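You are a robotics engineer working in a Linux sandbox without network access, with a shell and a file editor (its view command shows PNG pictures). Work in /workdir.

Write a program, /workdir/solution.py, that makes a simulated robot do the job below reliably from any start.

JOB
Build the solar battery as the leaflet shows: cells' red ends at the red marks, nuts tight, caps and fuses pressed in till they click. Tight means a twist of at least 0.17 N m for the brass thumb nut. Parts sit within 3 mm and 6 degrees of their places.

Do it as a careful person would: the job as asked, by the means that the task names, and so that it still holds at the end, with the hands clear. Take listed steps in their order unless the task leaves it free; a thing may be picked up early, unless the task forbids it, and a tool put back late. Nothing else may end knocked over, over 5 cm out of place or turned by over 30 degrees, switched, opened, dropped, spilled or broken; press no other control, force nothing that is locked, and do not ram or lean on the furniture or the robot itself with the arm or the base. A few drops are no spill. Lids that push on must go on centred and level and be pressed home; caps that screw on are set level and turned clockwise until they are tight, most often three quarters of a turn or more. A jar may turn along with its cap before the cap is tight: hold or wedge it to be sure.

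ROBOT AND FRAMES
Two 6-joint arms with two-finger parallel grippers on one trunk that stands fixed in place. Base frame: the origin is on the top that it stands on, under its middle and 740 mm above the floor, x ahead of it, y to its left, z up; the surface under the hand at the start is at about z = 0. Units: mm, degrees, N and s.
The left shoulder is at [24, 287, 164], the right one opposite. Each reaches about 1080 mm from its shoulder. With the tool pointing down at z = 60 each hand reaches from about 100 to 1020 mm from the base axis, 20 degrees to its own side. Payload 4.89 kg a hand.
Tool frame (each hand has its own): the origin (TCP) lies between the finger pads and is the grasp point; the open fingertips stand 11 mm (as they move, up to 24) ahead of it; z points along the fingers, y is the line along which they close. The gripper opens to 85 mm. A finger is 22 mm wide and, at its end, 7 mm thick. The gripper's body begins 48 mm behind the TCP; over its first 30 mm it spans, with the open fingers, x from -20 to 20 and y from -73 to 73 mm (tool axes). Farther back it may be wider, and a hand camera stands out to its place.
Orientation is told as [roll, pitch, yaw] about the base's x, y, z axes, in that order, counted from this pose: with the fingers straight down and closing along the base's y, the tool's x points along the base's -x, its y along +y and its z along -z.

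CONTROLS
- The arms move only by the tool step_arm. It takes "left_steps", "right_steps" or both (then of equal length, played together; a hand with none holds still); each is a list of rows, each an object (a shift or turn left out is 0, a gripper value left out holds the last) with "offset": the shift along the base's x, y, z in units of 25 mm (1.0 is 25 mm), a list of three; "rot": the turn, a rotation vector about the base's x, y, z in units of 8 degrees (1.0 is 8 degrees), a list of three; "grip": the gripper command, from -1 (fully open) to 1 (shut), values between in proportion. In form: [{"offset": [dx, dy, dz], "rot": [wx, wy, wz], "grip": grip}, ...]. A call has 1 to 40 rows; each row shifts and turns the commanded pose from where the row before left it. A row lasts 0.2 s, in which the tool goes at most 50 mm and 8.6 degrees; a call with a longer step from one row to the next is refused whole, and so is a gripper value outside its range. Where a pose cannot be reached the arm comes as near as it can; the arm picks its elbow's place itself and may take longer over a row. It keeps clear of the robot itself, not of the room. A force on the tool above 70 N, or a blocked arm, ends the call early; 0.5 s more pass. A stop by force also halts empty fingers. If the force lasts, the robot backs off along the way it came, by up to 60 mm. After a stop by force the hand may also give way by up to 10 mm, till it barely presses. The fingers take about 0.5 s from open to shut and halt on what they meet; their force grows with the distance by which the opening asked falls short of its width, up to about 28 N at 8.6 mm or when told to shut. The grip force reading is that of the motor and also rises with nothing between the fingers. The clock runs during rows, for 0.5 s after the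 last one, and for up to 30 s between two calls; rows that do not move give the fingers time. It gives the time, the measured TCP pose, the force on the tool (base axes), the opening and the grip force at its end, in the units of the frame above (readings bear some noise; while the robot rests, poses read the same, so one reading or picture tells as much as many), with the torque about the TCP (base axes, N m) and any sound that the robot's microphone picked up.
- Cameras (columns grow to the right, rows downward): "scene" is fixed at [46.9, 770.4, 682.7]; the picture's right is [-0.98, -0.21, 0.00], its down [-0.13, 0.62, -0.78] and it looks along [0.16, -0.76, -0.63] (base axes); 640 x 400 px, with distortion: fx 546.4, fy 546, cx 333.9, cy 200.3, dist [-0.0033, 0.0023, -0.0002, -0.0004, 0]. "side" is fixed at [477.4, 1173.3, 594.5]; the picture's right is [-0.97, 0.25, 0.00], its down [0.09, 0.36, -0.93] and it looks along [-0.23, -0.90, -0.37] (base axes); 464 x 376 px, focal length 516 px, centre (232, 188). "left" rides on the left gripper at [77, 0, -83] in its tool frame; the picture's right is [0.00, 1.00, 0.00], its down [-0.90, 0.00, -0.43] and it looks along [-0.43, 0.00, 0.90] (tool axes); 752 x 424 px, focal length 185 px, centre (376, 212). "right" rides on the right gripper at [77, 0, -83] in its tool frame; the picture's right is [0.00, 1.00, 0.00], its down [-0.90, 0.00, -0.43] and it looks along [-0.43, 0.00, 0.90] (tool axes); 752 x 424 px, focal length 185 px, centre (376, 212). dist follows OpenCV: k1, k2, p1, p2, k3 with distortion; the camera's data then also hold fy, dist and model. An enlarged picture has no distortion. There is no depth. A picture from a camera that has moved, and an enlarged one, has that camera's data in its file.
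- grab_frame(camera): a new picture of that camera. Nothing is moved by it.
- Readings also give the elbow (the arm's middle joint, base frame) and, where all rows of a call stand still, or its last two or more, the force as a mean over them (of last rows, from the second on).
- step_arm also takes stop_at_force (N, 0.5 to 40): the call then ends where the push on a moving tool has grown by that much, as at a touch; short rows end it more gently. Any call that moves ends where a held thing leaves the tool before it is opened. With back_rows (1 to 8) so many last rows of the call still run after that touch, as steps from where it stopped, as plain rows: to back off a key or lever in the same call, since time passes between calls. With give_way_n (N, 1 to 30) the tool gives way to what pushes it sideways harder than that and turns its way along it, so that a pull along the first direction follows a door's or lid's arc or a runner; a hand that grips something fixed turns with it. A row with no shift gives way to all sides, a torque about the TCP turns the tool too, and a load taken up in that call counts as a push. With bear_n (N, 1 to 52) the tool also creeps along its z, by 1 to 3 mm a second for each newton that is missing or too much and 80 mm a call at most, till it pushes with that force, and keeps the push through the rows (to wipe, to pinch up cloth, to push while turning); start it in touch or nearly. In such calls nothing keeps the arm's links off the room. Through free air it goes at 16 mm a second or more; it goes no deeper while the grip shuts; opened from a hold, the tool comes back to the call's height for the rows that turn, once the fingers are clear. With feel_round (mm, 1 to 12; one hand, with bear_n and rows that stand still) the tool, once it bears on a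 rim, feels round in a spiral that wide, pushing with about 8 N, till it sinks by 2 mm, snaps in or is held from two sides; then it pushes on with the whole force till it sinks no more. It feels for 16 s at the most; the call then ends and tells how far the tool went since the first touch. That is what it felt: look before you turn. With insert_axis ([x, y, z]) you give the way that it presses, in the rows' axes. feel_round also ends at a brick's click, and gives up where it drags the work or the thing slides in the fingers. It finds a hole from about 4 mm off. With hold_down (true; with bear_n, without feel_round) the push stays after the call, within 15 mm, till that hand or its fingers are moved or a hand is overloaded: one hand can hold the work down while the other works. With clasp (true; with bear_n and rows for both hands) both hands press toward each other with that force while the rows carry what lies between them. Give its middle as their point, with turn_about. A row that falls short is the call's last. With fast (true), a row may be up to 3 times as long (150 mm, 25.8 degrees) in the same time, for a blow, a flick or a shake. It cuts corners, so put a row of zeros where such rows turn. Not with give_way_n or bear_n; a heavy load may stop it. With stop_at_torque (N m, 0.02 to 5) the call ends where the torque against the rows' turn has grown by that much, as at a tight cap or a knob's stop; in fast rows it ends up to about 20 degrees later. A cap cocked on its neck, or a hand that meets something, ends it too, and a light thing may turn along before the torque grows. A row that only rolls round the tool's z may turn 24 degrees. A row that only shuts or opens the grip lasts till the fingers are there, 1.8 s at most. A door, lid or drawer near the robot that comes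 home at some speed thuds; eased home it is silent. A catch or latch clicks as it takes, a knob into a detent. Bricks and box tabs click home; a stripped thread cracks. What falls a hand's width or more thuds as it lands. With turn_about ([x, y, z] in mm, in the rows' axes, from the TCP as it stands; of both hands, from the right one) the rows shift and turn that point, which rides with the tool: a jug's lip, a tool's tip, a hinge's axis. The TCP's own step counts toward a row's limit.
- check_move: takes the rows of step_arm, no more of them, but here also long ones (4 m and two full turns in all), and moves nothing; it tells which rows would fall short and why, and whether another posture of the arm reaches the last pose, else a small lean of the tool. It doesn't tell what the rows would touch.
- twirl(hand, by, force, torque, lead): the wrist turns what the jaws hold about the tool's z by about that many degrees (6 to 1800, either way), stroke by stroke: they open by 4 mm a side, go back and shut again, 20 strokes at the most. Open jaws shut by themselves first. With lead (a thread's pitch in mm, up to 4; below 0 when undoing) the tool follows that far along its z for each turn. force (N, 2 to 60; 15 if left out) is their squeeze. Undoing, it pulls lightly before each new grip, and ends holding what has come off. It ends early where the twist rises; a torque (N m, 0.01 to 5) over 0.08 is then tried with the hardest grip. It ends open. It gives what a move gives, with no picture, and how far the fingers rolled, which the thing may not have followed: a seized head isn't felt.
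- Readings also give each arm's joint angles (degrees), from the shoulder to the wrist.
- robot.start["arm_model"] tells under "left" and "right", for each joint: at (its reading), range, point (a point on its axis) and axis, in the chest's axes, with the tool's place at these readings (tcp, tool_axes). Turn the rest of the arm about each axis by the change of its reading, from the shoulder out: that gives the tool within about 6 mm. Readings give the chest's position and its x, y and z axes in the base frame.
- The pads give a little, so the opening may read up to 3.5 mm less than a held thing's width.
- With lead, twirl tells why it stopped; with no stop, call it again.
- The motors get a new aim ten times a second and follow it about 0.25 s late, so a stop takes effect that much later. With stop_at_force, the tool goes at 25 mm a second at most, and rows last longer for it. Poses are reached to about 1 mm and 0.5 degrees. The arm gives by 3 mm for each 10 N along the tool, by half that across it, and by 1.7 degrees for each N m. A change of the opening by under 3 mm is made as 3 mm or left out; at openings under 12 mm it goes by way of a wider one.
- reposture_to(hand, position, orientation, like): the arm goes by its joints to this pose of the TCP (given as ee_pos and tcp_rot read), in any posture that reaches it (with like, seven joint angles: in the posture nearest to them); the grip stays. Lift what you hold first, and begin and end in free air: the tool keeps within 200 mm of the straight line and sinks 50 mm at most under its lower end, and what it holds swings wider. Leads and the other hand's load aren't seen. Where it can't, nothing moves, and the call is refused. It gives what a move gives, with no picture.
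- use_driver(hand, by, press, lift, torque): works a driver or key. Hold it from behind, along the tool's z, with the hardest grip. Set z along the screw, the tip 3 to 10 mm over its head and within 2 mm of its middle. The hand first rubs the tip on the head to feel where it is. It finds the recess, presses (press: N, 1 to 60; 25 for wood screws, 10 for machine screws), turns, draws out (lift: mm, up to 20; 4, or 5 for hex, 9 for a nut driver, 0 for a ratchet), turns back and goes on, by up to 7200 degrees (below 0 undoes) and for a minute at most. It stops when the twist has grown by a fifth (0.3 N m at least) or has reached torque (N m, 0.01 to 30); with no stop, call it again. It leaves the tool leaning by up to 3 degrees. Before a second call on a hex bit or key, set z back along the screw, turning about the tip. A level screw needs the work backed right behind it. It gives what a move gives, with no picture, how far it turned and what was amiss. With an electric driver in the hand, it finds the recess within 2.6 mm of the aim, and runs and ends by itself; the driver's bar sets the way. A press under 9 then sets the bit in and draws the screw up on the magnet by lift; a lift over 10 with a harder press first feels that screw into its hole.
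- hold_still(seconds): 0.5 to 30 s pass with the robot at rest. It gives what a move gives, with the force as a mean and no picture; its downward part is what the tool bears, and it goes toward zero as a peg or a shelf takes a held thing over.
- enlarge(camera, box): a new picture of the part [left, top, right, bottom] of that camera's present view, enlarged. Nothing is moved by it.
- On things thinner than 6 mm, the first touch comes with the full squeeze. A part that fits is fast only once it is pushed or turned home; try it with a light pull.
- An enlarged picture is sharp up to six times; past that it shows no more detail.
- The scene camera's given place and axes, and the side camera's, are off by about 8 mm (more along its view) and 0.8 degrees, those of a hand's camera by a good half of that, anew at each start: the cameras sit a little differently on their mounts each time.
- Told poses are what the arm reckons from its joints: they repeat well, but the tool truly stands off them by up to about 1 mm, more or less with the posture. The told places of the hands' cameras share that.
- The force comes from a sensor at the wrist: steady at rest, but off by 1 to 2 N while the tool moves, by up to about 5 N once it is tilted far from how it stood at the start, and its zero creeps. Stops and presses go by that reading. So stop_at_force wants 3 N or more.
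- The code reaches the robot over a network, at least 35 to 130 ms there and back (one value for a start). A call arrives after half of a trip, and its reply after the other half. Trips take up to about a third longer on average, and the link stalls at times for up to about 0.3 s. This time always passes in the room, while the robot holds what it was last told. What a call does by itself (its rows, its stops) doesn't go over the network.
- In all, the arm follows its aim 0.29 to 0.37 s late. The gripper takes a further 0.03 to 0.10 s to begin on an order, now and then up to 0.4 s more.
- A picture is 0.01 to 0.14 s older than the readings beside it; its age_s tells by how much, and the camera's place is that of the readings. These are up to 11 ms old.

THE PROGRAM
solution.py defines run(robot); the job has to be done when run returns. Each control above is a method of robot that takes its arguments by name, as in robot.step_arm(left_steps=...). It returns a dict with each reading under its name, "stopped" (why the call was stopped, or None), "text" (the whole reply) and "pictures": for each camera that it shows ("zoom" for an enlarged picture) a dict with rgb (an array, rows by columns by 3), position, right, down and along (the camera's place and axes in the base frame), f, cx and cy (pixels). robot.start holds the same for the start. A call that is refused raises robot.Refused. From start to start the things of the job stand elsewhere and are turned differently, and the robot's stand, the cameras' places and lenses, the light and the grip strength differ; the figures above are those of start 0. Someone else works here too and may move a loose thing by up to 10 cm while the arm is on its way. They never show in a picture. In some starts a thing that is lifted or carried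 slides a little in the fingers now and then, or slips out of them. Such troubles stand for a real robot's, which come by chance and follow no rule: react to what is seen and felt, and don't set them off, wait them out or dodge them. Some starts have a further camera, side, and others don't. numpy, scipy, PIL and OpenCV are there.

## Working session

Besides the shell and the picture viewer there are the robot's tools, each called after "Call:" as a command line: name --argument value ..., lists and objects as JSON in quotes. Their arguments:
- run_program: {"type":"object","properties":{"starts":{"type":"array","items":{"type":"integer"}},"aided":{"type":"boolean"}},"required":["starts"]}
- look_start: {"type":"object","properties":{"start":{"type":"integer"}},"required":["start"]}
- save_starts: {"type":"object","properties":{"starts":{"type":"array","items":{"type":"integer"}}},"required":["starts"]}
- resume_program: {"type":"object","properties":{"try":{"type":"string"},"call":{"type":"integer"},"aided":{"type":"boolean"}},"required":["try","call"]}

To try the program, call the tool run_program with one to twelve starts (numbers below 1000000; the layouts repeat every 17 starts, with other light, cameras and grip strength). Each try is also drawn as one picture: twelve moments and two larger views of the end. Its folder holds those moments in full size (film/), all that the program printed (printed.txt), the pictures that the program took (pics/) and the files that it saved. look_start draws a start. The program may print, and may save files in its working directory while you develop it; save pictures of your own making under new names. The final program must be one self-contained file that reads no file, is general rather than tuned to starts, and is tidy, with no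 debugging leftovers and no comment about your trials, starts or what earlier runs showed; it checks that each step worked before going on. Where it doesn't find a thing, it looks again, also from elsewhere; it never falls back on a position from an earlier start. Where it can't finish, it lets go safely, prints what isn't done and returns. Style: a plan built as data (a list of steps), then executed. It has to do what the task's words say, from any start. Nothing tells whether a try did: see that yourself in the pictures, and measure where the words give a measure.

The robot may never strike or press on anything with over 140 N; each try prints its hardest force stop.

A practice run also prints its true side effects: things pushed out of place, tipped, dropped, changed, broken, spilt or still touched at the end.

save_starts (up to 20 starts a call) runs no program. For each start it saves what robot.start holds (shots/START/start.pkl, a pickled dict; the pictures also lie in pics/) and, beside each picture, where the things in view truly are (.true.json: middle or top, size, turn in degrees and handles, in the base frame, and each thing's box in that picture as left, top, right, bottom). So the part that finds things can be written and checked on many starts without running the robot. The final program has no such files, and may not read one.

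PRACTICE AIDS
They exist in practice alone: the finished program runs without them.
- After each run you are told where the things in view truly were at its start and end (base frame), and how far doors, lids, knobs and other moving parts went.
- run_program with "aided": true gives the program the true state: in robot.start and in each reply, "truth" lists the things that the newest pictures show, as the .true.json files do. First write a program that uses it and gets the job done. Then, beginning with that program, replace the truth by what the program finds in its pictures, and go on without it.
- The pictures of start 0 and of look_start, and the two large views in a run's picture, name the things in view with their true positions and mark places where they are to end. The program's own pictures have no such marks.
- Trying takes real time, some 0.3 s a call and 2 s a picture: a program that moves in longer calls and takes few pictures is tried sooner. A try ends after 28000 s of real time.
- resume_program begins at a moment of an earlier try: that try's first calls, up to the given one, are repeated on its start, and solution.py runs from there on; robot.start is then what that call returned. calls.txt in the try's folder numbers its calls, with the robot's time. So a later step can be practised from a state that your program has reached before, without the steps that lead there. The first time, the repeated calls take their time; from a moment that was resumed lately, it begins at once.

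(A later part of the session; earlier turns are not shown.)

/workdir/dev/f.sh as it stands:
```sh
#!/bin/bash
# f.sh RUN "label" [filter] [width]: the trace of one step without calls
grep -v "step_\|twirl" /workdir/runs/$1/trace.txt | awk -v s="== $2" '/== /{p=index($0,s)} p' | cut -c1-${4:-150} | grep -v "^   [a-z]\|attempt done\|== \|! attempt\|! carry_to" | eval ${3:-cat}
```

Call:
run_program --starts '[172,173,174,175,176,177,178,179,180,181,182,183]'

```text
start 172: the program ran to its end; ended at 2631 s after 863 calls; force stops 0; side effects: none; picture: runs/030_start172/film.png
truly, at the start (base frame, mm): battery base middle [338.0, -74.0, 51.0], turned 0.0 degrees; blue battery cell middle [450.0, 325.0, 52.0], turned -90.0 degrees; blue battery cell middle [464.0, 247.0, 52.0], turned 83.0 degrees; blue battery cell middle [450.0, 165.0, 52.0], turned -90.0 degrees; red busbar middle [325.0, 215.0, 11.0], turned 0.0 degrees; orange busbar middle [325.0, 335.0, 11.0], turned 0.0 degrees; orange busbar middle [325.0, 155.0, 11.0], turned 0.0 degrees; black busbar middle [325.0, 275.0, 11.0], turned 0.0 degrees; white clamp bar middle [365.0, -315.0, 11.0], turned 0.0 degrees; clear terminal guard middle [365.0, -425.0, 41.0], turned 0.0 degrees; brass thumb nut middle [225.0, 367.0, 15.0], turned -46.0 degrees; brass thumb nut middle [202.0, 290.0, 10.0], turned -113.0 degrees; brass thumb nut middle [131.0, 246.0, 9.0], turned 130.0 degrees; brass thumb nut middle [153.0, 154.0, 9.0], turned -124.0 degrees; brass thumb nut middle [240.0, -260.0, 15.0], turned 90.0 degrees; brass thumb nut middle [278.0, -281.0, 15.0], turned 180.0 degrees
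truly, at the end (base frame, mm): battery base middle [338.0, -74.0, 51.0], turned 0.0 degrees; blue battery cell middle [389.0, -75.0, 55.0], turned 0.0 degrees; blue battery cell middle [338.0, -75.0, 55.0], turned 180.0 degrees; blue battery cell middle [285.0, -75.0, 55.0], turned 0.0 degrees; red busbar middle [259.0, -107.0, 93.0], turned 0.0 degrees; orange busbar middle [363.0, -108.0, 93.0], turned 0.0 degrees; orange busbar middle [312.0, -41.0, 93.0], turned -180.0 degrees; black busbar middle [415.0, -41.0, 93.0], turned 0.0 degrees; white clamp bar middle [337.0, -74.0, 89.0], turned 0.0 degrees; clear terminal guard middle [337.0, -75.0, 107.0], turned 0.0 degrees; brass thumb nut middle [389.0, -108.0, 100.0], turned 36.0 degrees; brass thumb nut middle [338.0, -42.0, 100.0], turned -144.0 degrees; brass thumb nut middle [338.0, -108.0, 100.0], turned -9.0 degrees; brass thumb nut middle [389.0, -42.0, 100.0], turned 143.0 degrees; brass thumb nut middle [286.0, -42.0, 100.0], turned -85.0 degrees; brass thumb nut middle [285.0, -108.0, 100.0], turned -144.0 degrees
nut 3: the thumb nut has been moved
nut 4: the jaws are shut, and hold nothing
yellow fuse: the right hand can't get there
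yellow fuse: the left hand can't get there
yellow fuse: the left hand can't get there
yellow fuse: the right hand can't get there
The battery is built.
[c863] real 6094 cpu 150 MB 184 robot 2631.10

start 173: the program ran to its end; ended at 2968 s after 979 calls; force stops 0; side effects: none; picture: runs/030_start173/film.png
truly, at the start (base frame, mm): battery base middle [349.0, -32.0, 51.0], turned 153.0 degrees; blue battery cell middle [450.0, 325.0, 52.0], turned -90.0 degrees; blue battery cell middle [450.0, 245.0, 52.0], turned -90.0 degrees; blue battery cell middle [450.0, 165.0, 52.0], turned -90.0 degrees; red busbar middle [342.0, 198.0, 11.0], turned 16.0 degrees; orange busbar middle [325.0, 335.0, 11.0], turned 0.0 degrees; orange busbar middle [325.0, 155.0, 11.0], turned 0.0 degrees; black busbar middle [325.0, 275.0, 11.0], turned 0.0 degrees; white clamp bar middle [365.0, -315.0, 11.0], turned 0.0 degrees; clear terminal guard middle [365.0, -425.0, 41.0], turned 0.0 degrees; brass thumb nut middle [54.0, 278.0, 9.0], turned 120.0 degrees; brass thumb nut middle [110.0, 255.0, 9.0], turned -79.0 degrees; brass thumb nut middle [172.0, 131.0, 9.0], turned 13.0 degrees; brass thumb nut middle [255.0, 178.0, 15.0], turned -77.0 degrees; brass thumb nut middle [181.0, -224.0, 9.0], turned 158.0 degrees; brass thumb nut middle [275.0, -251.0, 15.0], turned 154.0 degrees
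truly, at the end (base frame, mm): battery base middle [349.0, -32.0, 51.0], turned 153.0 degrees; blue battery cell middle [302.0, -9.0, 55.0], turned 153.0 degrees; blue battery cell middle [350.0, -32.0, 55.0], turned -27.0 degrees; blue battery cell middle [395.0, -55.0, 55.0], turned 153.0 degrees; red busbar middle [434.0, -38.0, 93.0], turned -27.0 degrees; orange busbar middle [341.0, 9.0, 93.0], turned -25.0 degrees; orange busbar middle [357.0, -73.0, 93.0], turned -27.0 degrees; black busbar middle [265.0, -27.0, 93.0], turned -28.0 degrees; white clamp bar middle [348.0, -32.0, 89.0], turned -27.0 degrees; clear terminal guard middle [349.0, -31.0, 107.0], turned -27.0 degrees; brass thumb nut middle [365.0, -2.0, 100.0], turned 133.0 degrees; brass thumb nut middle [335.0, -61.0, 100.0], turned 123.0 degrees; brass thumb nut middle [381.0, -84.0, 100.0], turned -87.0 degrees; brass thumb nut middle [287.0, -38.0, 100.0], turned -109.0 degrees; brass thumb nut middle [410.0, -25.0, 100.0], turned 85.0 degrees; brass thumb nut middle [317.0, 21.0, 100.0], turned 145.0 degrees
nut 1: what was held has slipped out
nut 1: the thumb nut has been moved
nut 1: what was held has slipped out
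nut 3: what was held has slipped out
nut 6: the thumb nut has been moved, and maybe its tray
nut 6: what was held has slipped out
nut 6: what was held has slipped out
The battery is built.
[c979] real 6289 cpu 207 MB 186 robot 2968.20

start 174: the program ran to its end; ended at 2118 s after 637 calls; force stops 0; side effects: none; picture: runs/030_start174/film.png
truly, at the start (base frame, mm): battery base middle [428.0, -39.0, 51.0], turned 87.0 degrees; blue battery cell middle [450.0, 325.0, 52.0], turned -90.0 degrees; blue battery cell middle [450.0, 245.0, 52.0], turned -90.0 degrees; blue battery cell middle [450.0, 165.0, 52.0], turned -90.0 degrees; red busbar middle [325.0, 215.0, 11.0], turned 0.0 degrees; orange busbar middle [325.0, 335.0, 11.0], turned 0.0 degrees; orange busbar middle [332.0, 166.0, 11.0], turned -31.0 degrees; black busbar middle [325.0, 275.0, 11.0], turned 0.0 degrees; white clamp bar middle [365.0, -315.0, 11.0], turned 0.0 degrees; clear terminal guard middle [365.0, -425.0, 41.0], turned 0.0 degrees; brass thumb nut middle [92.0, 315.0, 9.0], turned 130.0 degrees; brass thumb nut middle [147.0, 286.0, 9.0], turned 164.0 degrees; brass thumb nut middle [89.0, 171.0, 9.0], turned -37.0 degrees; brass thumb nut middle [202.0, 125.0, 10.0], turned -69.0 degrees; brass thumb nut middle [240.0, -260.0, 15.0], turned 90.0 degrees; brass thumb nut middle [292.0, -260.0, 15.0], turned 90.0 degrees
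truly, at the end (base frame, mm): battery base middle [428.0, -39.0, 51.0], turned 87.0 degrees; blue battery cell middle [431.0, 13.0, 55.0], turned 86.0 degrees; blue battery cell middle [428.0, -39.0, 55.0], turned -94.0 degrees; blue battery cell middle [425.0, -90.0, 55.0], turned 87.0 degrees; red busbar middle [457.0, -118.0, 93.0], turned -93.0 degrees; orange busbar middle [463.0, -16.0, 93.0], turned -94.0 degrees; orange busbar middle [394.0, -62.0, 93.0], turned -94.0 degrees; black busbar middle [400.0, 41.0, 93.0], turned -93.0 degrees; white clamp bar middle [427.0, -38.0, 89.0], turned 87.0 degrees; clear terminal guard middle [365.0, -425.0, 41.0], turned 0.0 degrees; brass thumb nut middle [91.0, 336.0, 9.0], turned 12.0 degrees; brass thumb nut middle [464.0, 11.0, 99.0], turned 4.0 degrees; brass thumb nut middle [395.0, -37.0, 99.0], turned -72.0 degrees; brass thumb nut middle [392.0, -88.0, 100.0], turned -132.0 degrees; brass thumb nut middle [461.0, -41.0, 99.0], turned 43.0 degrees; brass thumb nut middle [457.0, -92.0, 100.0], turned -3.0 degrees
nut 6: the jaws didn't get hold of the thumb nut
nut 6: the thumb nut can't be reached
nut 6: the thumb nut can't be reached
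nut 6: the thumb nut can't be reached
nut 6: the thumb nut can't be reached
nut 6: the thumb nut can't be reached
nut 6: the thumb nut can't be reached
nut 6: the thumb nut can't be reached
nut 6: the thumb nut can't be reached
nut 6: the thumb nut can't be reached
nut 6: the thumb nut can't be reached
nut 6: the thumb nut can't be reached
nut 6: the thumb nut can't be reached
nut 6: the thumb nut can't be reached
Not done: nut 6, red cap, black cap, green fuse, yellow fuse, guard
[c637] real 4820 cpu 201 MB 179 robot 2117.60

start 175: the program ran to its end; ended at 3284 s after 1172 calls; force stops 0; side effects: none; picture: runs/030_start175/film.png
truly, at the start (base frame, mm): battery base middle [399.0, 55.0, 51.0], turned -91.0 degrees; blue battery cell middle [427.0, 433.0, 52.0], turned 87.0 degrees; blue battery cell middle [450.0, 345.0, 52.0], turned -90.0 degrees; blue battery cell middle [450.0, 265.0, 52.0], turned -90.0 degrees; red busbar middle [354.0, 259.0, 11.0], turned -135.0 degrees; orange busbar middle [325.0, 435.0, 11.0], turned 0.0 degrees; orange busbar middle [284.0, 139.0, 5.0], turned -142.0 degrees; black busbar middle [325.0, 375.0, 11.0], turned 0.0 degrees; white clamp bar middle [365.0, -215.0, 11.0], turned 0.0 degrees; clear terminal guard middle [365.0, -325.0, 41.0], turned 0.0 degrees; brass thumb nut middle [188.0, 457.0, 11.0], turned 74.0 degrees; brass thumb nut middle [259.0, 393.0, 15.0], turned 146.0 degrees; brass thumb nut middle [139.0, 240.0, 9.0], turned 16.0 degrees; brass thumb nut middle [182.0, 193.0, 9.0], turned -173.0 degrees; brass thumb nut middle [163.0, -128.0, 9.0], turned 67.0 degrees; brass thumb nut middle [292.0, -160.0, 15.0], turned 90.0 degrees
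truly, at the end (base frame, mm): battery base middle [399.0, 55.0, 51.0], turned -91.0 degrees; blue battery cell middle [399.0, 4.0, 55.0], turned -91.0 degrees; blue battery cell middle [400.0, 55.0, 55.0], turned 89.0 degrees; blue battery cell middle [400.0, 107.0, 55.0], turned -91.0 degrees; red busbar middle [367.0, 133.0, 93.0], turned -92.0 degrees; orange busbar middle [366.0, 30.0, 93.0], turned -91.0 degrees; orange busbar middle [433.0, 80.0, 93.0], turned -92.0 degrees; black busbar middle [432.0, -24.0, 93.0], turned -91.0 degrees; white clamp bar middle [399.0, 56.0, 89.0], turned 89.0 degrees; clear terminal guard middle [399.0, 54.0, 107.0], turned 89.0 degrees; brass thumb nut middle [366.0, 4.0, 100.0], turned 4.0 degrees; brass thumb nut middle [432.0, 3.0, 100.0], turned -113.0 degrees; brass thumb nut middle [432.0, 54.0, 100.0], turned 63.0 degrees; brass thumb nut middle [433.0, 106.0, 100.0], turned 139.0 degrees; brass thumb nut middle [367.0, 55.0, 100.0], turned 85.0 degrees; brass thumb nut middle [367.0, 107.0, 100.0], turned 89.0 degrees
black busbar: what was held has slipped out
black busbar: what was held has slipped out
nut 4: what was held has slipped out
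nut 5: what was held has slipped out
nut 6: the thumb nut has been moved
nut 6: the thumb nut has been moved, and maybe its tray
nut 6: what was held has slipped out
red cap: what was held has slipped out
red cap: the red cap doesn't go in
The battery is built.
[c1172] real 6857 cpu 213 MB 185 robot 3283.90

start 176: the program ran to its end; ended at 2417 s after 716 calls; force stops 0; side effects: none; picture: runs/030_start176/film.png
truly, at the start (base frame, mm): battery base middle [306.0, -71.0, 51.0], turned -152.0 degrees; blue battery cell middle [470.0, 327.0, 51.0], turned -40.0 degrees; blue battery cell middle [450.0, 245.0, 52.0], turned -90.0 degrees; blue battery cell middle [450.0, 165.0, 52.0], turned -90.0 degrees; red busbar middle [447.0, 89.0, 5.0], turned -171.0 degrees; orange busbar middle [325.0, 335.0, 11.0], turned 0.0 degrees; orange busbar middle [279.0, 162.0, 11.0], turned 37.0 degrees; black busbar middle [325.0, 275.0, 11.0], turned 0.0 degrees; white clamp bar middle [365.0, -315.0, 11.0], turned 0.0 degrees; clear terminal guard middle [365.0, -425.0, 41.0], turned 0.0 degrees; brass thumb nut middle [232.0, 389.0, 10.0], turned -108.0 degrees; brass thumb nut middle [256.0, 298.0, 15.0], turned 37.0 degrees; brass thumb nut middle [246.0, 227.0, 15.0], turned 7.0 degrees; brass thumb nut middle [175.0, 210.0, 9.0], turned 132.0 degrees; brass thumb nut middle [173.0, -232.0, 9.0], turned 174.0 degrees; brass thumb nut middle [305.0, -255.0, 15.0], turned -99.0 degrees
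truly, at the end (base frame, mm): battery base middle [306.0, -71.0, 51.0], turned -152.0 degrees; blue battery cell middle [259.0, -95.0, 55.0], turned -153.0 degrees; blue battery cell middle [305.0, -71.0, 55.0], turned 28.0 degrees; blue battery cell middle [351.0, -47.0, 55.0], turned -153.0 degrees; red busbar middle [359.0, -6.0, 93.0], turned -151.0 degrees; orange busbar middle [267.0, -53.0, 93.0], turned 29.0 degrees; orange busbar middle [343.0, -89.0, 93.0], turned 26.0 degrees; black busbar middle [252.0, -136.0, 93.0], turned 28.0 degrees; white clamp bar middle [306.0, -70.0, 89.0], turned 28.0 degrees; clear terminal guard middle [305.0, -71.0, 107.0], turned 28.0 degrees; brass thumb nut middle [274.0, -125.0, 100.0], turned 20.0 degrees; brass thumb nut middle [320.0, -100.0, 99.0], turned 49.0 degrees; brass thumb nut middle [290.0, -42.0, 100.0], turned -16.0 degrees; brass thumb nut middle [244.0, -66.0, 100.0], turned -33.0 degrees; brass thumb nut middle [336.0, -18.0, 100.0], turned 121.0 degrees; brass thumb nut middle [367.0, -77.0, 100.0], turned 144.0 degrees
The battery is built.
[c716] real 5511 cpu 106 MB 183 robot 2417.30

start 177: the program ran to its end; ended at 2430 s after 724 calls; force stops 0; side effects: none; picture: runs/030_start177/film.png
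truly, at the start (base frame, mm): battery base middle [394.0, 256.0, 51.0], turned -91.0 degrees; blue battery cell middle [432.0, 616.0, 52.0], turned -86.0 degrees; blue battery cell middle [450.0, 545.0, 52.0], turned -90.0 degrees; blue battery cell middle [450.0, 465.0, 52.0], turned -90.0 degrees; red busbar middle [325.0, 515.0, 11.0], turned 0.0 degrees; orange busbar middle [325.0, 635.0, 11.0], turned 0.0 degrees; orange busbar middle [276.0, 335.0, 5.0], turned -143.0 degrees; black busbar middle [325.0, 575.0, 11.0], turned 0.0 degrees; white clamp bar middle [365.0, -15.0, 11.0], turned 0.0 degrees; clear terminal guard middle [365.0, -125.0, 41.0], turned 0.0 degrees; brass thumb nut middle [67.0, 605.0, 9.0], turned -108.0 degrees; brass thumb nut middle [159.0, 621.0, 9.0], turned 60.0 degrees; brass thumb nut middle [261.0, 530.0, 15.0], turned -64.0 degrees; brass thumb nut middle [190.0, 415.0, 11.0], turned 122.0 degrees; brass thumb nut middle [240.0, 40.0, 15.0], turned 90.0 degrees; brass thumb nut middle [292.0, 40.0, 15.0], turned 90.0 degrees
truly, at the end (base frame, mm): battery base middle [394.0, 256.0, 51.0], turned -91.0 degrees; blue battery cell middle [393.0, 204.0, 55.0], turned -92.0 degrees; blue battery cell middle [394.0, 256.0, 55.0], turned 88.0 degrees; blue battery cell middle [396.0, 307.0, 55.0], turned -91.0 degrees; red busbar middle [363.0, 334.0, 93.0], turned -91.0 degrees; orange busbar middle [361.0, 231.0, 93.0], turned 90.0 degrees; orange busbar middle [427.0, 280.0, 93.0], turned -92.0 degrees; black busbar middle [425.0, 177.0, 93.0], turned 89.0 degrees; white clamp bar middle [394.0, 256.0, 89.0], turned -91.0 degrees; clear terminal guard middle [394.0, 257.0, 107.0], turned -91.0 degrees; brass thumb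 nut middle [360.0, 205.0, 100.0], turned -20.0 degrees; brass thumb nut middle [427.0, 255.0, 100.0], turned 18.0 degrees; brass thumb nut middle [361.0, 257.0, 100.0], turned -144.0 degrees; brass thumb nut middle [426.0, 203.0, 100.0], turned -174.0 degrees; brass thumb nut middle [429.0, 307.0, 100.0], turned 124.0 degrees; brass thumb nut middle [363.0, 308.0, 100.0], turned 34.0 degrees
The battery is built.
[c724] real 5409 cpu 90 MB 184 robot 2429.90

start 178: the program ran to its end; ended at 2455 s after 774 calls; force stops 0; side effects: none; picture: runs/030_start178/film.png
truly, at the start (base frame, mm): battery base middle [343.0, -84.0, 51.0], turned 171.0 degrees; blue battery cell middle [426.0, 407.0, 46.0], turned 98.0 degrees; blue battery cell middle [450.0, 245.0, 52.0], turned -90.0 degrees; blue battery cell middle [423.0, 143.0, 52.0], turned 95.0 degrees; red busbar middle [314.0, 216.0, 11.0], turned -125.0 degrees; orange busbar middle [325.0, 335.0, 11.0], turned 0.0 degrees; orange busbar middle [325.0, 155.0, 11.0], turned 0.0 degrees; black busbar middle [325.0, 275.0, 11.0], turned 0.0 degrees; white clamp bar middle [403.0, -320.0, 11.0], turned -174.0 degrees; clear terminal guard middle [365.0, -425.0, 41.0], turned 0.0 degrees; brass thumb nut middle [113.0, 301.0, 9.0], turned 80.0 degrees; brass thumb nut middle [240.0, 275.0, 15.0], turned 90.0 degrees; brass thumb nut middle [240.0, 215.0, 15.0], turned 90.0 degrees; brass thumb nut middle [194.0, 130.0, 9.0], turned 144.0 degrees; brass thumb nut middle [240.0, -260.0, 15.0], turned 90.0 degrees; brass thumb nut middle [292.0, -260.0, 15.0], turned 90.0 degrees
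truly, at the end (base frame, mm): battery base middle [343.0, -84.0, 51.0], turned 171.0 degrees; blue battery cell middle [291.0, -77.0, 55.0], turned 171.0 degrees; blue battery cell middle [395.0, -92.0, 55.0], turned 171.0 degrees; blue battery cell middle [343.0, -84.0, 55.0], turned -9.0 degrees; red busbar middle [425.0, -63.0, 93.0], turned -9.0 degrees; orange busbar middle [322.0, -47.0, 93.0], turned -8.0 degrees; orange busbar middle [364.0, -121.0, 93.0], turned 170.0 degrees; black busbar middle [261.0, -105.0, 93.0], turned -8.0 degrees; white clamp bar middle [343.0, -85.0, 89.0], turned 172.0 degrees; clear terminal guard middle [342.0, -84.0, 107.0], turned -8.0 degrees; brass thumb nut middle [286.0, -110.0, 100.0], turned 108.0 degrees; brass thumb nut middle [296.0, -44.0, 100.0], turned 133.0 degrees; brass thumb nut middle [338.0, -116.0, 100.0], turned -2.0 degrees; brass thumb nut middle [348.0, -51.0, 100.0], turned 9.0 degrees; brass thumb nut middle [389.0, -124.0, 100.0], turned -154.0 degrees; brass thumb nut middle [400.0, -59.0, 100.0], turned 132.0 degrees
red busbar: what was held has slipped out
red busbar: what was held has slipped out
The battery is built.
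[c774] real 5909 cpu 126 MB 185 robot 2455.20

start 179: the program ran to its end; ended at 2481 s after 747 calls; force stops 0; side effects: none; picture: runs/030_start179/film.png
truly, at the start (base frame, mm): battery base middle [362.0, -49.0, 51.0], turned 177.0 degrees; blue battery cell middle [416.0, 324.0, 52.0], turned 4.0 degrees; blue battery cell middle [450.0, 245.0, 52.0], turned -90.0 degrees; blue battery cell middle [450.0, 165.0, 52.0], turned -90.0 degrees; red busbar middle [334.0, 130.0, 11.0], turned 1.0 degrees; orange busbar middle [325.0, 335.0, 11.0], turned 0.0 degrees; orange busbar middle [278.0, 68.0, 5.0], turned -172.0 degrees; black busbar middle [325.0, 275.0, 11.0], turned 0.0 degrees; white clamp bar middle [365.0, -315.0, 11.0], turned 0.0 degrees; clear terminal guard middle [365.0, -425.0, 41.0], turned 0.0 degrees; brass thumb nut middle [147.0, 280.0, 9.0], turned -47.0 degrees; brass thumb nut middle [202.0, 273.0, 10.0], turned -140.0 degrees; brass thumb nut middle [224.0, 209.0, 15.0], turned -147.0 degrees; brass thumb nut middle [129.0, 213.0, 9.0], turned -142.0 degrees; brass thumb nut middle [125.0, -221.0, 9.0], turned 104.0 degrees; brass thumb nut middle [242.0, -222.0, 10.0], turned -169.0 degrees
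truly, at the end (base frame, mm): battery base middle [362.0, -49.0, 51.0], turned 177.0 degrees; blue battery cell middle [310.0, -47.0, 55.0], turned 176.0 degrees; blue battery cell middle [362.0, -49.0, 55.0], turned -3.0 degrees; blue battery cell middle [414.0, -51.0, 55.0], turned 177.0 degrees; red busbar middle [441.0, -19.0, 93.0], turned -4.0 degrees; orange busbar middle [337.0, -15.0, 93.0], turned -2.0 degrees; orange busbar middle [387.0, -82.0, 93.0], turned 178.0 degrees; black busbar middle [283.0, -78.0, 93.0], turned -3.0 degrees; white clamp bar middle [363.0, -49.0, 89.0], turned -3.0 degrees; clear terminal guard middle [362.0, -49.0, 107.0], turned -3.0 degrees; brass thumb nut middle [308.0, -80.0, 100.0], turned 43.0 degrees; brass thumb nut middle [312.0, -14.0, 100.0], turned 20.0 degrees; brass thumb nut middle [416.0, -18.0, 100.0], turned 154.0 degrees; brass thumb nut middle [361.0, -82.0, 100.0], turned -132.0 degrees; brass thumb nut middle [364.0, -16.0, 100.0], turned 45.0 degrees; brass thumb nut middle [412.0, -84.0, 100.0], turned -66.0 degrees
The battery is built.
[c747] real 5707 cpu 123 MB 209 robot 2480.50

start 180: the program ran to its end; ended at 2729 s after 894 calls; force stops 0; side effects: none; picture: runs/030_start180/film.png
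truly, at the start (base frame, mm): battery base middle [367.0, -46.0, 51.0], turned -86.0 degrees; blue battery cell middle [450.0, 325.0, 52.0], turned -90.0 degrees; blue battery cell middle [450.0, 245.0, 52.0], turned -90.0 degrees; blue battery cell middle [438.0, 160.0, 52.0], turned -78.0 degrees; red busbar middle [484.0, 61.0, 5.0], turned 76.0 degrees; orange busbar middle [325.0, 335.0, 11.0], turned 0.0 degrees; orange busbar middle [325.0, 155.0, 11.0], turned 0.0 degrees; black busbar middle [325.0, 275.0, 11.0], turned 0.0 degrees; white clamp bar middle [365.0, -315.0, 11.0], turned 0.0 degrees; clear terminal guard middle [365.0, -425.0, 41.0], turned 0.0 degrees; brass thumb nut middle [202.0, 354.0, 10.0], turned 22.0 degrees; brass thumb nut middle [253.0, 294.0, 15.0], turned 63.0 degrees; brass thumb nut middle [143.0, 199.0, 9.0], turned -14.0 degrees; brass thumb nut middle [144.0, 108.0, 9.0], turned -126.0 degrees; brass thumb nut middle [240.0, -260.0, 15.0], turned 90.0 degrees; brass thumb nut middle [292.0, -260.0, 15.0], turned 90.0 degrees
truly, at the end (base frame, mm): battery base middle [367.0, -46.0, 51.0], turned -86.0 degrees; blue battery cell middle [371.0, -98.0, 55.0], turned -86.0 degrees; blue battery cell middle [367.0, -46.0, 55.0], turned 93.0 degrees; blue battery cell middle [364.0, 5.0, 55.0], turned -86.0 degrees; red busbar middle [328.0, 28.0, 93.0], turned -86.0 degrees; orange busbar middle [336.0, -74.0, 93.0], turned -85.0 degrees; orange busbar middle [397.0, -19.0, 93.0], turned -86.0 degrees; black busbar middle [406.0, -122.0, 93.0], turned -86.0 degrees; white clamp bar middle [367.0, -46.0, 89.0], turned 94.0 degrees; clear terminal guard middle [367.0, -47.0, 107.0], turned 94.0 degrees; brass thumb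 nut middle [400.0, -44.0, 100.0], turned -167.0 degrees; brass thumb nut middle [338.0, -100.0, 100.0], turned 5.0 degrees; brass thumb nut middle [334.0, -48.0, 100.0], turned -5.0 degrees; brass thumb nut middle [396.0, 7.0, 100.0], turned -125.0 degrees; brass thumb nut middle [404.0, -96.0, 100.0], turned 101.0 degrees; brass thumb nut middle [331.0, 3.0, 100.0], turned -146.0 degrees
nut 3: the thumb nut is not where it was
nut 6: the thumb nut is not where it was
The battery is built.
[c894] real 5937 cpu 218 MB 185 robot 2728.80

start 181: the program ran to its end; ended at 2844 s after 915 calls; force stops 0; side effects: none; picture: runs/030_start181/film.png
truly, at the start (base frame, mm): battery base middle [390.0, -60.0, 51.0], turned -90.0 degrees; blue battery cell middle [450.0, 325.0, 52.0], turned -90.0 degrees; blue battery cell middle [450.0, 245.0, 52.0], turned -90.0 degrees; blue battery cell middle [450.0, 165.0, 52.0], turned -90.0 degrees; red busbar middle [282.0, -4.0, 5.0], turned 78.0 degrees; orange busbar middle [325.0, 335.0, 11.0], turned 0.0 degrees; orange busbar middle [325.0, 155.0, 11.0], turned 0.0 degrees; black busbar middle [325.0, 275.0, 11.0], turned 0.0 degrees; white clamp bar middle [365.0, -315.0, 11.0], turned 0.0 degrees; clear terminal guard middle [365.0, -425.0, 41.0], turned 0.0 degrees; brass thumb nut middle [188.0, 383.0, 11.0], turned -105.0 degrees; brass thumb nut middle [245.0, 301.0, 15.0], turned 88.0 degrees; brass thumb nut middle [237.0, 249.0, 15.0], turned 174.0 degrees; brass thumb nut middle [152.0, 90.0, 9.0], turned 42.0 degrees; brass thumb nut middle [240.0, -260.0, 15.0], turned 90.0 degrees; brass thumb nut middle [292.0, -260.0, 15.0], turned 90.0 degrees
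truly, at the end (base frame, mm): battery base middle [390.0, -60.0, 51.0], turned -90.0 degrees; blue battery cell middle [390.0, -112.0, 55.0], turned -90.0 degrees; blue battery cell middle [390.0, -60.0, 55.0], turned 89.0 degrees; blue battery cell middle [390.0, -8.0, 55.0], turned -91.0 degrees; red busbar middle [356.0, 19.0, 93.0], turned -90.0 degrees; orange busbar middle [357.0, -85.0, 93.0], turned -90.0 degrees; orange busbar middle [424.0, -35.0, 93.0], turned -90.0 degrees; black busbar middle [423.0, -139.0, 93.0], turned -90.0 degrees; white clamp bar middle [389.0, -60.0, 89.0], turned 90.0 degrees; clear terminal guard middle [390.0, -61.0, 107.0], turned 90.0 degrees; brass thumb nut middle [423.0, -112.0, 100.0], turned -17.0 degrees; brass thumb nut middle [423.0, -60.0, 100.0], turned 63.0 degrees; brass thumb nut middle [357.0, -59.0, 100.0], turned 177.0 degrees; brass thumb nut middle [357.0, -7.0, 100.0], turned 31.0 degrees; brass thumb nut middle [423.0, -8.0, 100.0], turned -143.0 degrees; brass thumb nut middle [357.0, -112.0, 100.0], turned -25.0 degrees
second orange busbar: what was held has slipped out
nut 1: the thumb nut has been moved
nut 5: the thumb nut has been moved, and maybe its tray
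nut 5: what was held has slipped out
nut 6: the left hand can't get there
yellow fuse: what was held has slipped out
guard: what was held has slipped out
The battery is built.
[c915] real 6024 cpu 166 MB 185 robot 2843.70

start 182: the program ran to its end; ended at 2510 s after 782 calls; force stops 0; side effects: none; picture: runs/030_start182/film.png
truly, at the start (base frame, mm): battery base middle [390.0, -60.0, 51.0], turned -90.0 degrees; blue battery cell middle [450.0, 325.0, 52.0], turned -90.0 degrees; blue battery cell middle [450.0, 245.0, 52.0], turned -90.0 degrees; blue battery cell middle [426.0, 165.0, 52.0], turned -146.0 degrees; red busbar middle [355.0, 203.0, 11.0], turned 96.0 degrees; orange busbar middle [325.0, 335.0, 11.0], turned 0.0 degrees; orange busbar middle [286.0, 30.0, 5.0], turned 69.0 degrees; black busbar middle [325.0, 275.0, 11.0], turned 0.0 degrees; white clamp bar middle [365.0, -315.0, 11.0], turned 0.0 degrees; clear terminal guard middle [365.0, -425.0, 41.0], turned 0.0 degrees; brass thumb nut middle [160.0, 325.0, 9.0], turned 151.0 degrees; brass thumb nut middle [237.0, 293.0, 15.0], turned -158.0 degrees; brass thumb nut middle [162.0, 243.0, 9.0], turned -19.0 degrees; brass thumb nut middle [164.0, 175.0, 9.0], turned 39.0 degrees; brass thumb nut middle [240.0, -260.0, 15.0], turned 90.0 degrees; brass thumb nut middle [292.0, -260.0, 15.0], turned 90.0 degrees
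truly, at the end (base frame, mm): battery base middle [390.0, -60.0, 51.0], turned -90.0 degrees; blue battery cell middle [391.0, -112.0, 55.0], turned -90.0 degrees; blue battery cell middle [390.0, -60.0, 55.0], turned 90.0 degrees; blue battery cell middle [391.0, -8.0, 55.0], turned -90.0 degrees; red busbar middle [358.0, 18.0, 93.0], turned 90.0 degrees; orange busbar middle [357.0, -85.0, 93.0], turned -90.0 degrees; orange busbar middle [423.0, -34.0, 93.0], turned 88.0 degrees; black busbar middle [423.0, -138.0, 93.0], turned -90.0 degrees; white clamp bar middle [391.0, -59.0, 89.0], turned 90.0 degrees; clear terminal guard middle [391.0, -60.0, 107.0], turned 90.0 degrees; brass thumb nut middle [424.0, -112.0, 100.0], turned -114.0 degrees; brass thumb nut middle [358.0, -112.0, 100.0], turned -130.0 degrees; brass thumb nut middle [423.0, -60.0, 100.0], turned 31.0 degrees; brass thumb nut middle [357.0, -59.0, 100.0], turned 130.0 degrees; brass thumb nut middle [358.0, -8.0, 100.0], turned 51.0 degrees; brass thumb nut middle [424.0, -8.0, 100.0], turned -164.0 degrees
second orange busbar: what was held has slipped out
nut 1: what was held has slipped out
nut 3: what was held has slipped out
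The battery is built.
[c782] real 5901 cpu 115 MB 185 robot 2509.90

start 183: the program ran to its end; ended at 2488 s after 800 calls; force stops 0; side effects: none; picture: runs/030_start183/film.png
truly, at the start (base frame, mm): battery base middle [311.0, -83.0, 51.0], turned -9.0 degrees; blue battery cell middle [450.0, 325.0, 52.0], turned -90.0 degrees; blue battery cell middle [450.0, 245.0, 52.0], turned -90.0 degrees; blue battery cell middle [450.0, 165.0, 52.0], turned -90.0 degrees; red busbar middle [326.0, 145.0, 11.0], turned 20.0 degrees; orange busbar middle [325.0, 335.0, 11.0], turned 0.0 degrees; orange busbar middle [277.0, 58.0, 5.0], turned 105.0 degrees; black busbar middle [325.0, 275.0, 11.0], turned 0.0 degrees; white clamp bar middle [365.0, -315.0, 11.0], turned 0.0 degrees; clear terminal guard middle [365.0, -425.0, 41.0], turned 0.0 degrees; brass thumb nut middle [252.0, 368.0, 15.0], turned 119.0 degrees; brass thumb nut middle [125.0, 291.0, 9.0], turned -161.0 degrees; brass thumb nut middle [74.0, 160.0, 9.0], turned -79.0 degrees; brass thumb nut middle [262.0, 194.0, 15.0], turned 111.0 degrees; brass thumb nut middle [101.0, -166.0, 9.0], turned 164.0 degrees; brass thumb nut middle [306.0, -268.0, 15.0], turned 19.0 degrees
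truly, at the end (base frame, mm): battery base middle [311.0, -83.0, 51.0], turned -9.0 degrees; blue battery cell middle [363.0, -91.0, 55.0], turned -9.0 degrees; blue battery cell middle [311.0, -83.0, 55.0], turned 171.0 degrees; blue battery cell middle [260.0, -76.0, 55.0], turned -9.0 degrees; red busbar middle [229.0, -105.0, 93.0], turned -10.0 degrees; orange busbar middle [331.0, -120.0, 93.0], turned -9.0 degrees; orange busbar middle [290.0, -47.0, 93.0], turned 172.0 degrees; black busbar middle [393.0, -62.0, 93.0], turned -9.0 degrees; white clamp bar middle [310.0, -83.0, 89.0], turned -9.0 degrees; clear terminal guard middle [310.0, -83.0, 107.0], turned -9.0 degrees; brass thumb nut middle [368.0, -58.0, 100.0], turned -64.0 degrees; brass thumb nut middle [358.0, -123.0, 100.0], turned -121.0 degrees; brass thumb nut middle [316.0, -51.0, 100.0], turned -2.0 degrees; brass thumb nut middle [306.0, -116.0, 100.0], turned 41.0 degrees; brass thumb nut middle [265.0, -43.0, 100.0], turned 84.0 degrees; brass thumb nut middle [255.0, -109.0, 100.0], turned 175.0 degrees
nut 4: what was held has slipped out
green fuse: what was held has slipped out
The battery is built.
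[c800] real 5940 cpu 113 MB 184 robot 2487.90
```

```bash
cd /workdir/dev && ./f.sh 030_start174 "nut 6" "." 230 | head -50; echo ------; ./f.sh 030_start172 "yellow fuse" "." 330 | head -50
```

```text
------./f.sh: line 3: .: filename argument required
.: usage: . [-p path] filename [arguments]
./f.sh: line 3: .: filename argument required
.: usage: . [-p path] filename [arguments]
```

```bash
cd /workdir/dev && cat src/00_head.py src/20_arm.py
```

```text
"""Builds the solar battery: cells, clamp bar, busbars, thumb nuts, caps, fuses and guard.

Lengths are in mm, angles in degrees, poses are 4 x 4 matrices in the robot's base frame.
Parts are found by fitting solid models to the pictures of the two hand cameras.
"""
import contextlib
import dataclasses
import functools
import itertools
from dataclasses import dataclass

import cv2
import numpy as np
from scipy.ndimage import maximum_filter1d
from scipy.spatial.transform import Rotation

X, Y, Z = np.eye(3)
TOOL_DOWN = np.diag([-1.0, 1.0, -1.0, 1.0])
CHANCE = np.random.default_rng(0)


class Trouble(Exception):
    """An attempt went wrong in a way that a fresh look and another attempt may mend."""


# ---------------------------------------------------------------- geometry

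def pose(position=(0, 0, 0), rotation=None):
    result = np.eye(4)
    result[:3, 3] = position
    if rotation is not None:
        result[:3, :3] = rotation
    return result


def shift(x=0.0, y=0.0, z=0.0):
    return pose((x, y, z))


def turn(axis, degrees):
    return pose(rotation=cv2.Rodrigues(np.radians(degrees) * np.asarray(axis, float))[0])


def inverse(frame):
    return pose(-frame[:3, 3] @ frame[:3, :3], frame[:3, :3].T)


def apply(frame, points):
    return np.asarray(points, float) @ frame[:3, :3].T + frame[:3, 3]


def apply_each(frames, points):
    return points @ np.swapaxes(frames[:, :3, :3], 1, 2) + frames[:, None, :3, 3]


def moved(frame, step):
    """The frame shifted by step[:3] and turned about its own origin by the rotation vector step[3:]."""
    return pose(frame[:3, 3] + step[:3], turn(step[3:], 1)[:3, :3] @ frame[:3, :3])


def step_between(start, end):
    rotation = Rotation.from_matrix(end[:3, :3] @ start[:3, :3].T)
    return np.r_[end[:3, 3] - start[:3, 3], rotation.as_rotvec(degrees=True)]


def norm(vectors):
    return np.linalg.norm(vectors, axis=-1)


def unit(vectors):
    return vectors / np.maximum(norm(vectors), 1e-9)[..., None]


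def angle_between(a, b):
    return np.degrees(np.arccos(np.clip(np.sum(unit(a) * unit(b), axis=-1), -1, 1)))

# ---------------------------------------------------------------- arms

LINK_BALLS = ((3, 72), (3, 70), (8, 70), (2, 62), (7, 52), (3, 55), (2, 55), (3, 50))
HAND_BALLS = np.array([(0, 0, -90, 50), (0, 0, 0, 25), (0, 50, -50, 30), (0, -50, -50, 30), (80, 0, -96, 30)])
BALL_RADII = np.r_[[radius for count, radius in LINK_BALLS for _ in range(count)], HAND_BALLS[:, 3]]
NO_LOAD, LOAD_MARGIN = np.zeros((0, 3)), 22
TRUNK, LIMB, OUTER, WRIST, HAND = slice(0, 14), slice(8, None), slice(18, None), slice(22, 31), slice(27, None)


def gaps(balls, others):
    """The least distance between two sets of balls, for each pose."""
    mine, theirs = balls[..., :3], others[..., :3]
    apart = np.sqrt(abs(np.sum(mine ** 2, -1)[..., None] + np.sum(theirs ** 2, -1)[..., None, :]
                        - 2 * mine @ np.swapaxes(theirs, -1, -2)))
    return (apart - balls[..., None, 3] - others[..., None, :, 3]).min((-1, -2))


class Arm:
    """One arm: its kinematics in the elbow-up posture, its readings and its moves."""

    def __init__(self, robot, name):
        self.robot, self.name = robot, name
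        self.side = 1 if name == "left" else -1
        model, chest = robot.start["arm_model"][name], np.array(robot.start["chest position"])
        joints, across = np.array(model["point"]) + chest, np.array(model["axis"][1])
        flat = joints - np.outer((joints - joints[0]) @ across, across)
        self.root = joints[0]
        self.shoulder_offset = abs((joints[1] - joints[0]) @ across)
        self.wrist_offset = abs((joints[6] - joints[0]) @ across)
        self.upper_arm, self.forearm = norm(flat[3] - flat[1]), norm(flat[4] - flat[3])
        self.wrist_link = abs((joints[6] - joints[5]) @ model["axis"][5])
        self.tool_length = abs((model["tcp"] + chest - joints[5]) @ model["axis"][6])
        self.reply, self.clicked, self.calibrated = robot.start, False, False
        self.table_colour, self.shunned, self.most_swing = None, [], 160
        self.aim, self.landings, self.load = self.pose, 1, NO_LOAD
        self.mount = inverse(self.pose) @ camera_frame(robot.start["pictures"][name])
        self.focal = robot.start["pictures"][name]["f"]
        self.picture_size = np.array(robot.start["pictures"][name]["rgb"].shape[1::-1])

    def reading(self, key):
        return self.reply[f"{self.name}_{key}"]

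    @property
    def pose(self):
        rotation = Rotation.from_euler("xyz", self.reading("tcp_rot"), degrees=True).as_matrix()
        return pose(self.reading("ee_pos"), rotation) @ TOOL_DOWN

    @property
    def width(self):
        return self.reading("gripper_width")

    def is_at(self, tool):
        return norm(step_between(self.aim, tool)) < 5

    def posture(self, tools):
        """For tool poses (n, 4, 4): the angles (swing, pitch, lean, roll), the links' corners and what is in reach."""
        along = tools[:, :3, 2]
        wrist = tools[:, :3, 3] - self.tool_length * along
        out = wrist - self.root
        radius = norm(out[:, :2])
        swing = np.arctan2(out[:, 1], out[:, 0]) + self.side * np.arcsin(np.minimum(self.wrist_offset / radius, 1))
        ahead = np.c_[np.cos(swing), np.sin(swing), 0 * swing]
        across = np.cross(Z, ahead)
        link = unit(np.cross(along, across))
        pitch = np.arctan2(link[:, 2], np.sum(link * ahead, 1))
        lean = np.arcsin(np.clip(np.sum(along * across, 1), -1, 1))
        back = -tools[:, :3, 0]
        roll = np.arctan2(np.sum(back * np.cross(link, along), 1), np.sum(back * link, 1))
        knuckle = wrist - self.wrist_link * link
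        reach, rise = np.sum((knuckle - self.root) * ahead, 1), knuckle[:, 2] - self.root[2]
        span = np.hypot(reach, rise)
        spread = (self.upper_arm ** 2 + span ** 2 - self.forearm ** 2) / (2 * self.upper_arm * span)
        slope = np.arctan2(rise, reach) + np.arccos(np.clip(spread, -1, 1))
        elbow = self.root + self.upper_arm * (np.cos(slope)[:, None] * ahead + np.sin(slope)[:, None] * Z)
        offset = -self.side * across
        corners = np.stack([self.root * [1, 1, 0] + 0 * wrist, self.root + 0 * wrist,
                            self.root + self.shoulder_offset * offset, elbow + self.shoulder_offset * offset, elbow,
                            knuckle - self.wrist_offset * offset, knuckle, wrist,
                            wrist + (self.tool_length - 110) * along], 1)
        angles = np.degrees(np.c_[swing, pitch, lean, roll])
        in_reach = ((radius > self.wrist_offset + 25) & (span > 155) & (span < self.upper_arm + self.forearm - 12)
                    & (abs(angles) < [160, 80, 70, 166]).all(1) & (self.side * angles[:, 0] < self.most_swing))
        return angles, corners, in_reach

    def balls(self, tools):
        """For each tool pose, balls (middle and radius) that fill the arm and the hand and outline its load."""
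        corners = self.posture(tools)[1]
        links = [corners[:, link] + share * (corners[:, link + 1] - corners[:, link])
                 for link, (count, _) in enumerate(LINK_BALLS) for share in np.arange(1, count + 1) / count]
        middles = np.hstack([np.stack(links, 1), apply_each(tools, np.vstack([HAND_BALLS[:, :3], self.load]))])
        return np.dstack([middles, np.tile(np.r_[BALL_RADII, [LOAD_MARGIN] * len(self.load)], (len(tools), 1))])

    def path(self, start, end, count=12):
        """Tool poses from start to end that swing round the arm's axis and keep the wrist within its range."""
        angles = self.posture(np.array([start, end]))[0]
        places = [apply(turn(Z, -swing), tool[:3, 3] - self.root) for tool, swing in zip((start, end), angles[:, 0])]
        tools = []
        for share in np.linspace(0, 1, count + 1)[1:]:
            swing, pitch, lean, roll = angles[0] + share * (angles[1] - angles[0])
            place = places[0] + share * (places[1] - places[0])
            tools.append(shift(*self.root) @ turn(Z, swing) @ shift(*place)
                         @ turn(Y, -pitch) @ turn(X, lean) @ turn(Z, roll) @ TOOL_DOWN)
        return tools

    def rows(self, tools, pace, twist):
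        rows, last = [], self.aim
        for tool in tools:
            step = step_between(last, tool)
            count = max(1, int(np.ceil(max(norm(step[:3]) / pace, norm(step[3:]) / twist))))
            rows += [{"offset": list(step[:3] / count / 25), "rot": list(step[3:] / count / 8)} for _ in range(count)]
            last = tool
        return rows

    def call(self, control, **arguments):
        try:
            self.reply = getattr(self.robot, control)(**arguments)
        except self.robot.Refused as refusal:
            raise Trouble(str(refusal)) from refusal
        self.clicked |= any(sound in str(self.reply.get("heard")) for sound in ("snap", "click"))

    def step(self, rows, **options):
        self.call("step_arm", **{f"{self.name}_steps": rows}, **options)

    def reaches(self, tools):
        """Asks the robot whether the arm can go through the poses."""
        return "fall short" not in self.robot.check_move(**{f"{self.name}_steps": self.rows(tools, 4000, 360)})["text"]

    def follow(self, tools, pace=45, opening=None, **options):
        """Moves through the poses, pace mm to a row; tells whether the last one was reached without a stop."""
        rows = self.rows(tools, pace, 8.2)
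        if opening is not None:
            rows[0]["grip"] = grip_command(opening)
        for first in range(0, len(rows), 40):
            self.step(rows[first:first + 40], **options)
            if self.reply["stopped"] or "out of reach" in self.reply["text"]:
                self.aim, self.landings = self.pose, 1
                if "left the tool" in self.reply["text"]:
                    raise Trouble("what was held has slipped out")
                return False
        miss = step_between(tools[-1], self.pose)
        self.landings = self.landings + 1 if norm(miss[:3]) < 1.5 else 1
        self.aim = moved(tools[-1], miss / min(self.landings, 4))
        return True

    def move(self, tools, **options):
        if not self.follow(tools, **options):
            raise Trouble(f"the {self.name} hand was stopped on its way")

    def lower(self, tool, force, pace=3):
        """Goes gently to a pose; tells whether it met something before."""
        return not self.follow([tool], pace, stop_at_force=force)

    def bear(self, force, seconds, slide=0 * X, **options):
        """Pushes straight down with that force, shifting by slide meanwhile."""
        count = min(round(5 * seconds), 40)
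        self.step([{"offset": list(slide / count / 25)}] * count, bear_n=force, insert_axis=[0, 0, -1], **options)
        self.aim, self.landings = shift(z=-0.45 * max(self.reading("ft_force")[2], 0)) @ self.pose, 0

    def twirl(self, torque, lead):
        """Turns what is between the jaws clockwise for a while; tells whether that torque was reached."""
        self.call("twirl", hand=self.name, by=1080, force=25, torque=torque, lead=lead)
        self.aim, self.landings = self.pose, 0
        if self.reply["stopped"] and "torque" not in self.reply["stopped"]:
            raise Trouble(self.reply["stopped"])
        return bool(self.reply["stopped"])

    def grip(self, opening):
        self.step([{"grip": grip_command(opening)}])

    def viewpoint(self, target, height, yaw, ahead, aside, tilt=0):
        """The tool pose from which the camera, that high above the target, has it at these bearings."""
        tool = turn(Z, yaw) @ turn(Y, tilt) @ TOOL_DOWN
        ray = apply(tool, (-np.tan(np.radians(ahead)), np.tan(np.radians(aside)), 1))
        return shift(*target + ray * height / ray[2] - apply(tool, self.mount[:3, 3])) @ tool

    def picture(self, points, margin=12):
        """A picture enlarged so far that it just shows the points."""
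        local = apply(inverse(self.pose @ self.mount), points)
        pixels = self.picture_size / 2 + self.focal * local[:, :2] / np.maximum(local[:, 2:], 10)
        low, high = np.clip([pixels.min(0), pixels.max(0)], 0, self.picture_size)
        needed = high - low + 2 * margin * self.focal / np.median(local[:, 2])
        half = self.picture_size / 2 * np.clip(max(needed / self.picture_size), 1 / 6, 0.99)
        middle = np.clip((low + high) / 2, half, self.picture_size - half)
        reply = self.robot.enlarge(camera=self.name, box=[round(each) for each in np.r_[middle - half, middle + half]])
        return View(self, reply["pictures"]["zoom"])


def grip_command(opening):
    return float(np.clip(1 - 2 * opening / 85, -1, 1))
```

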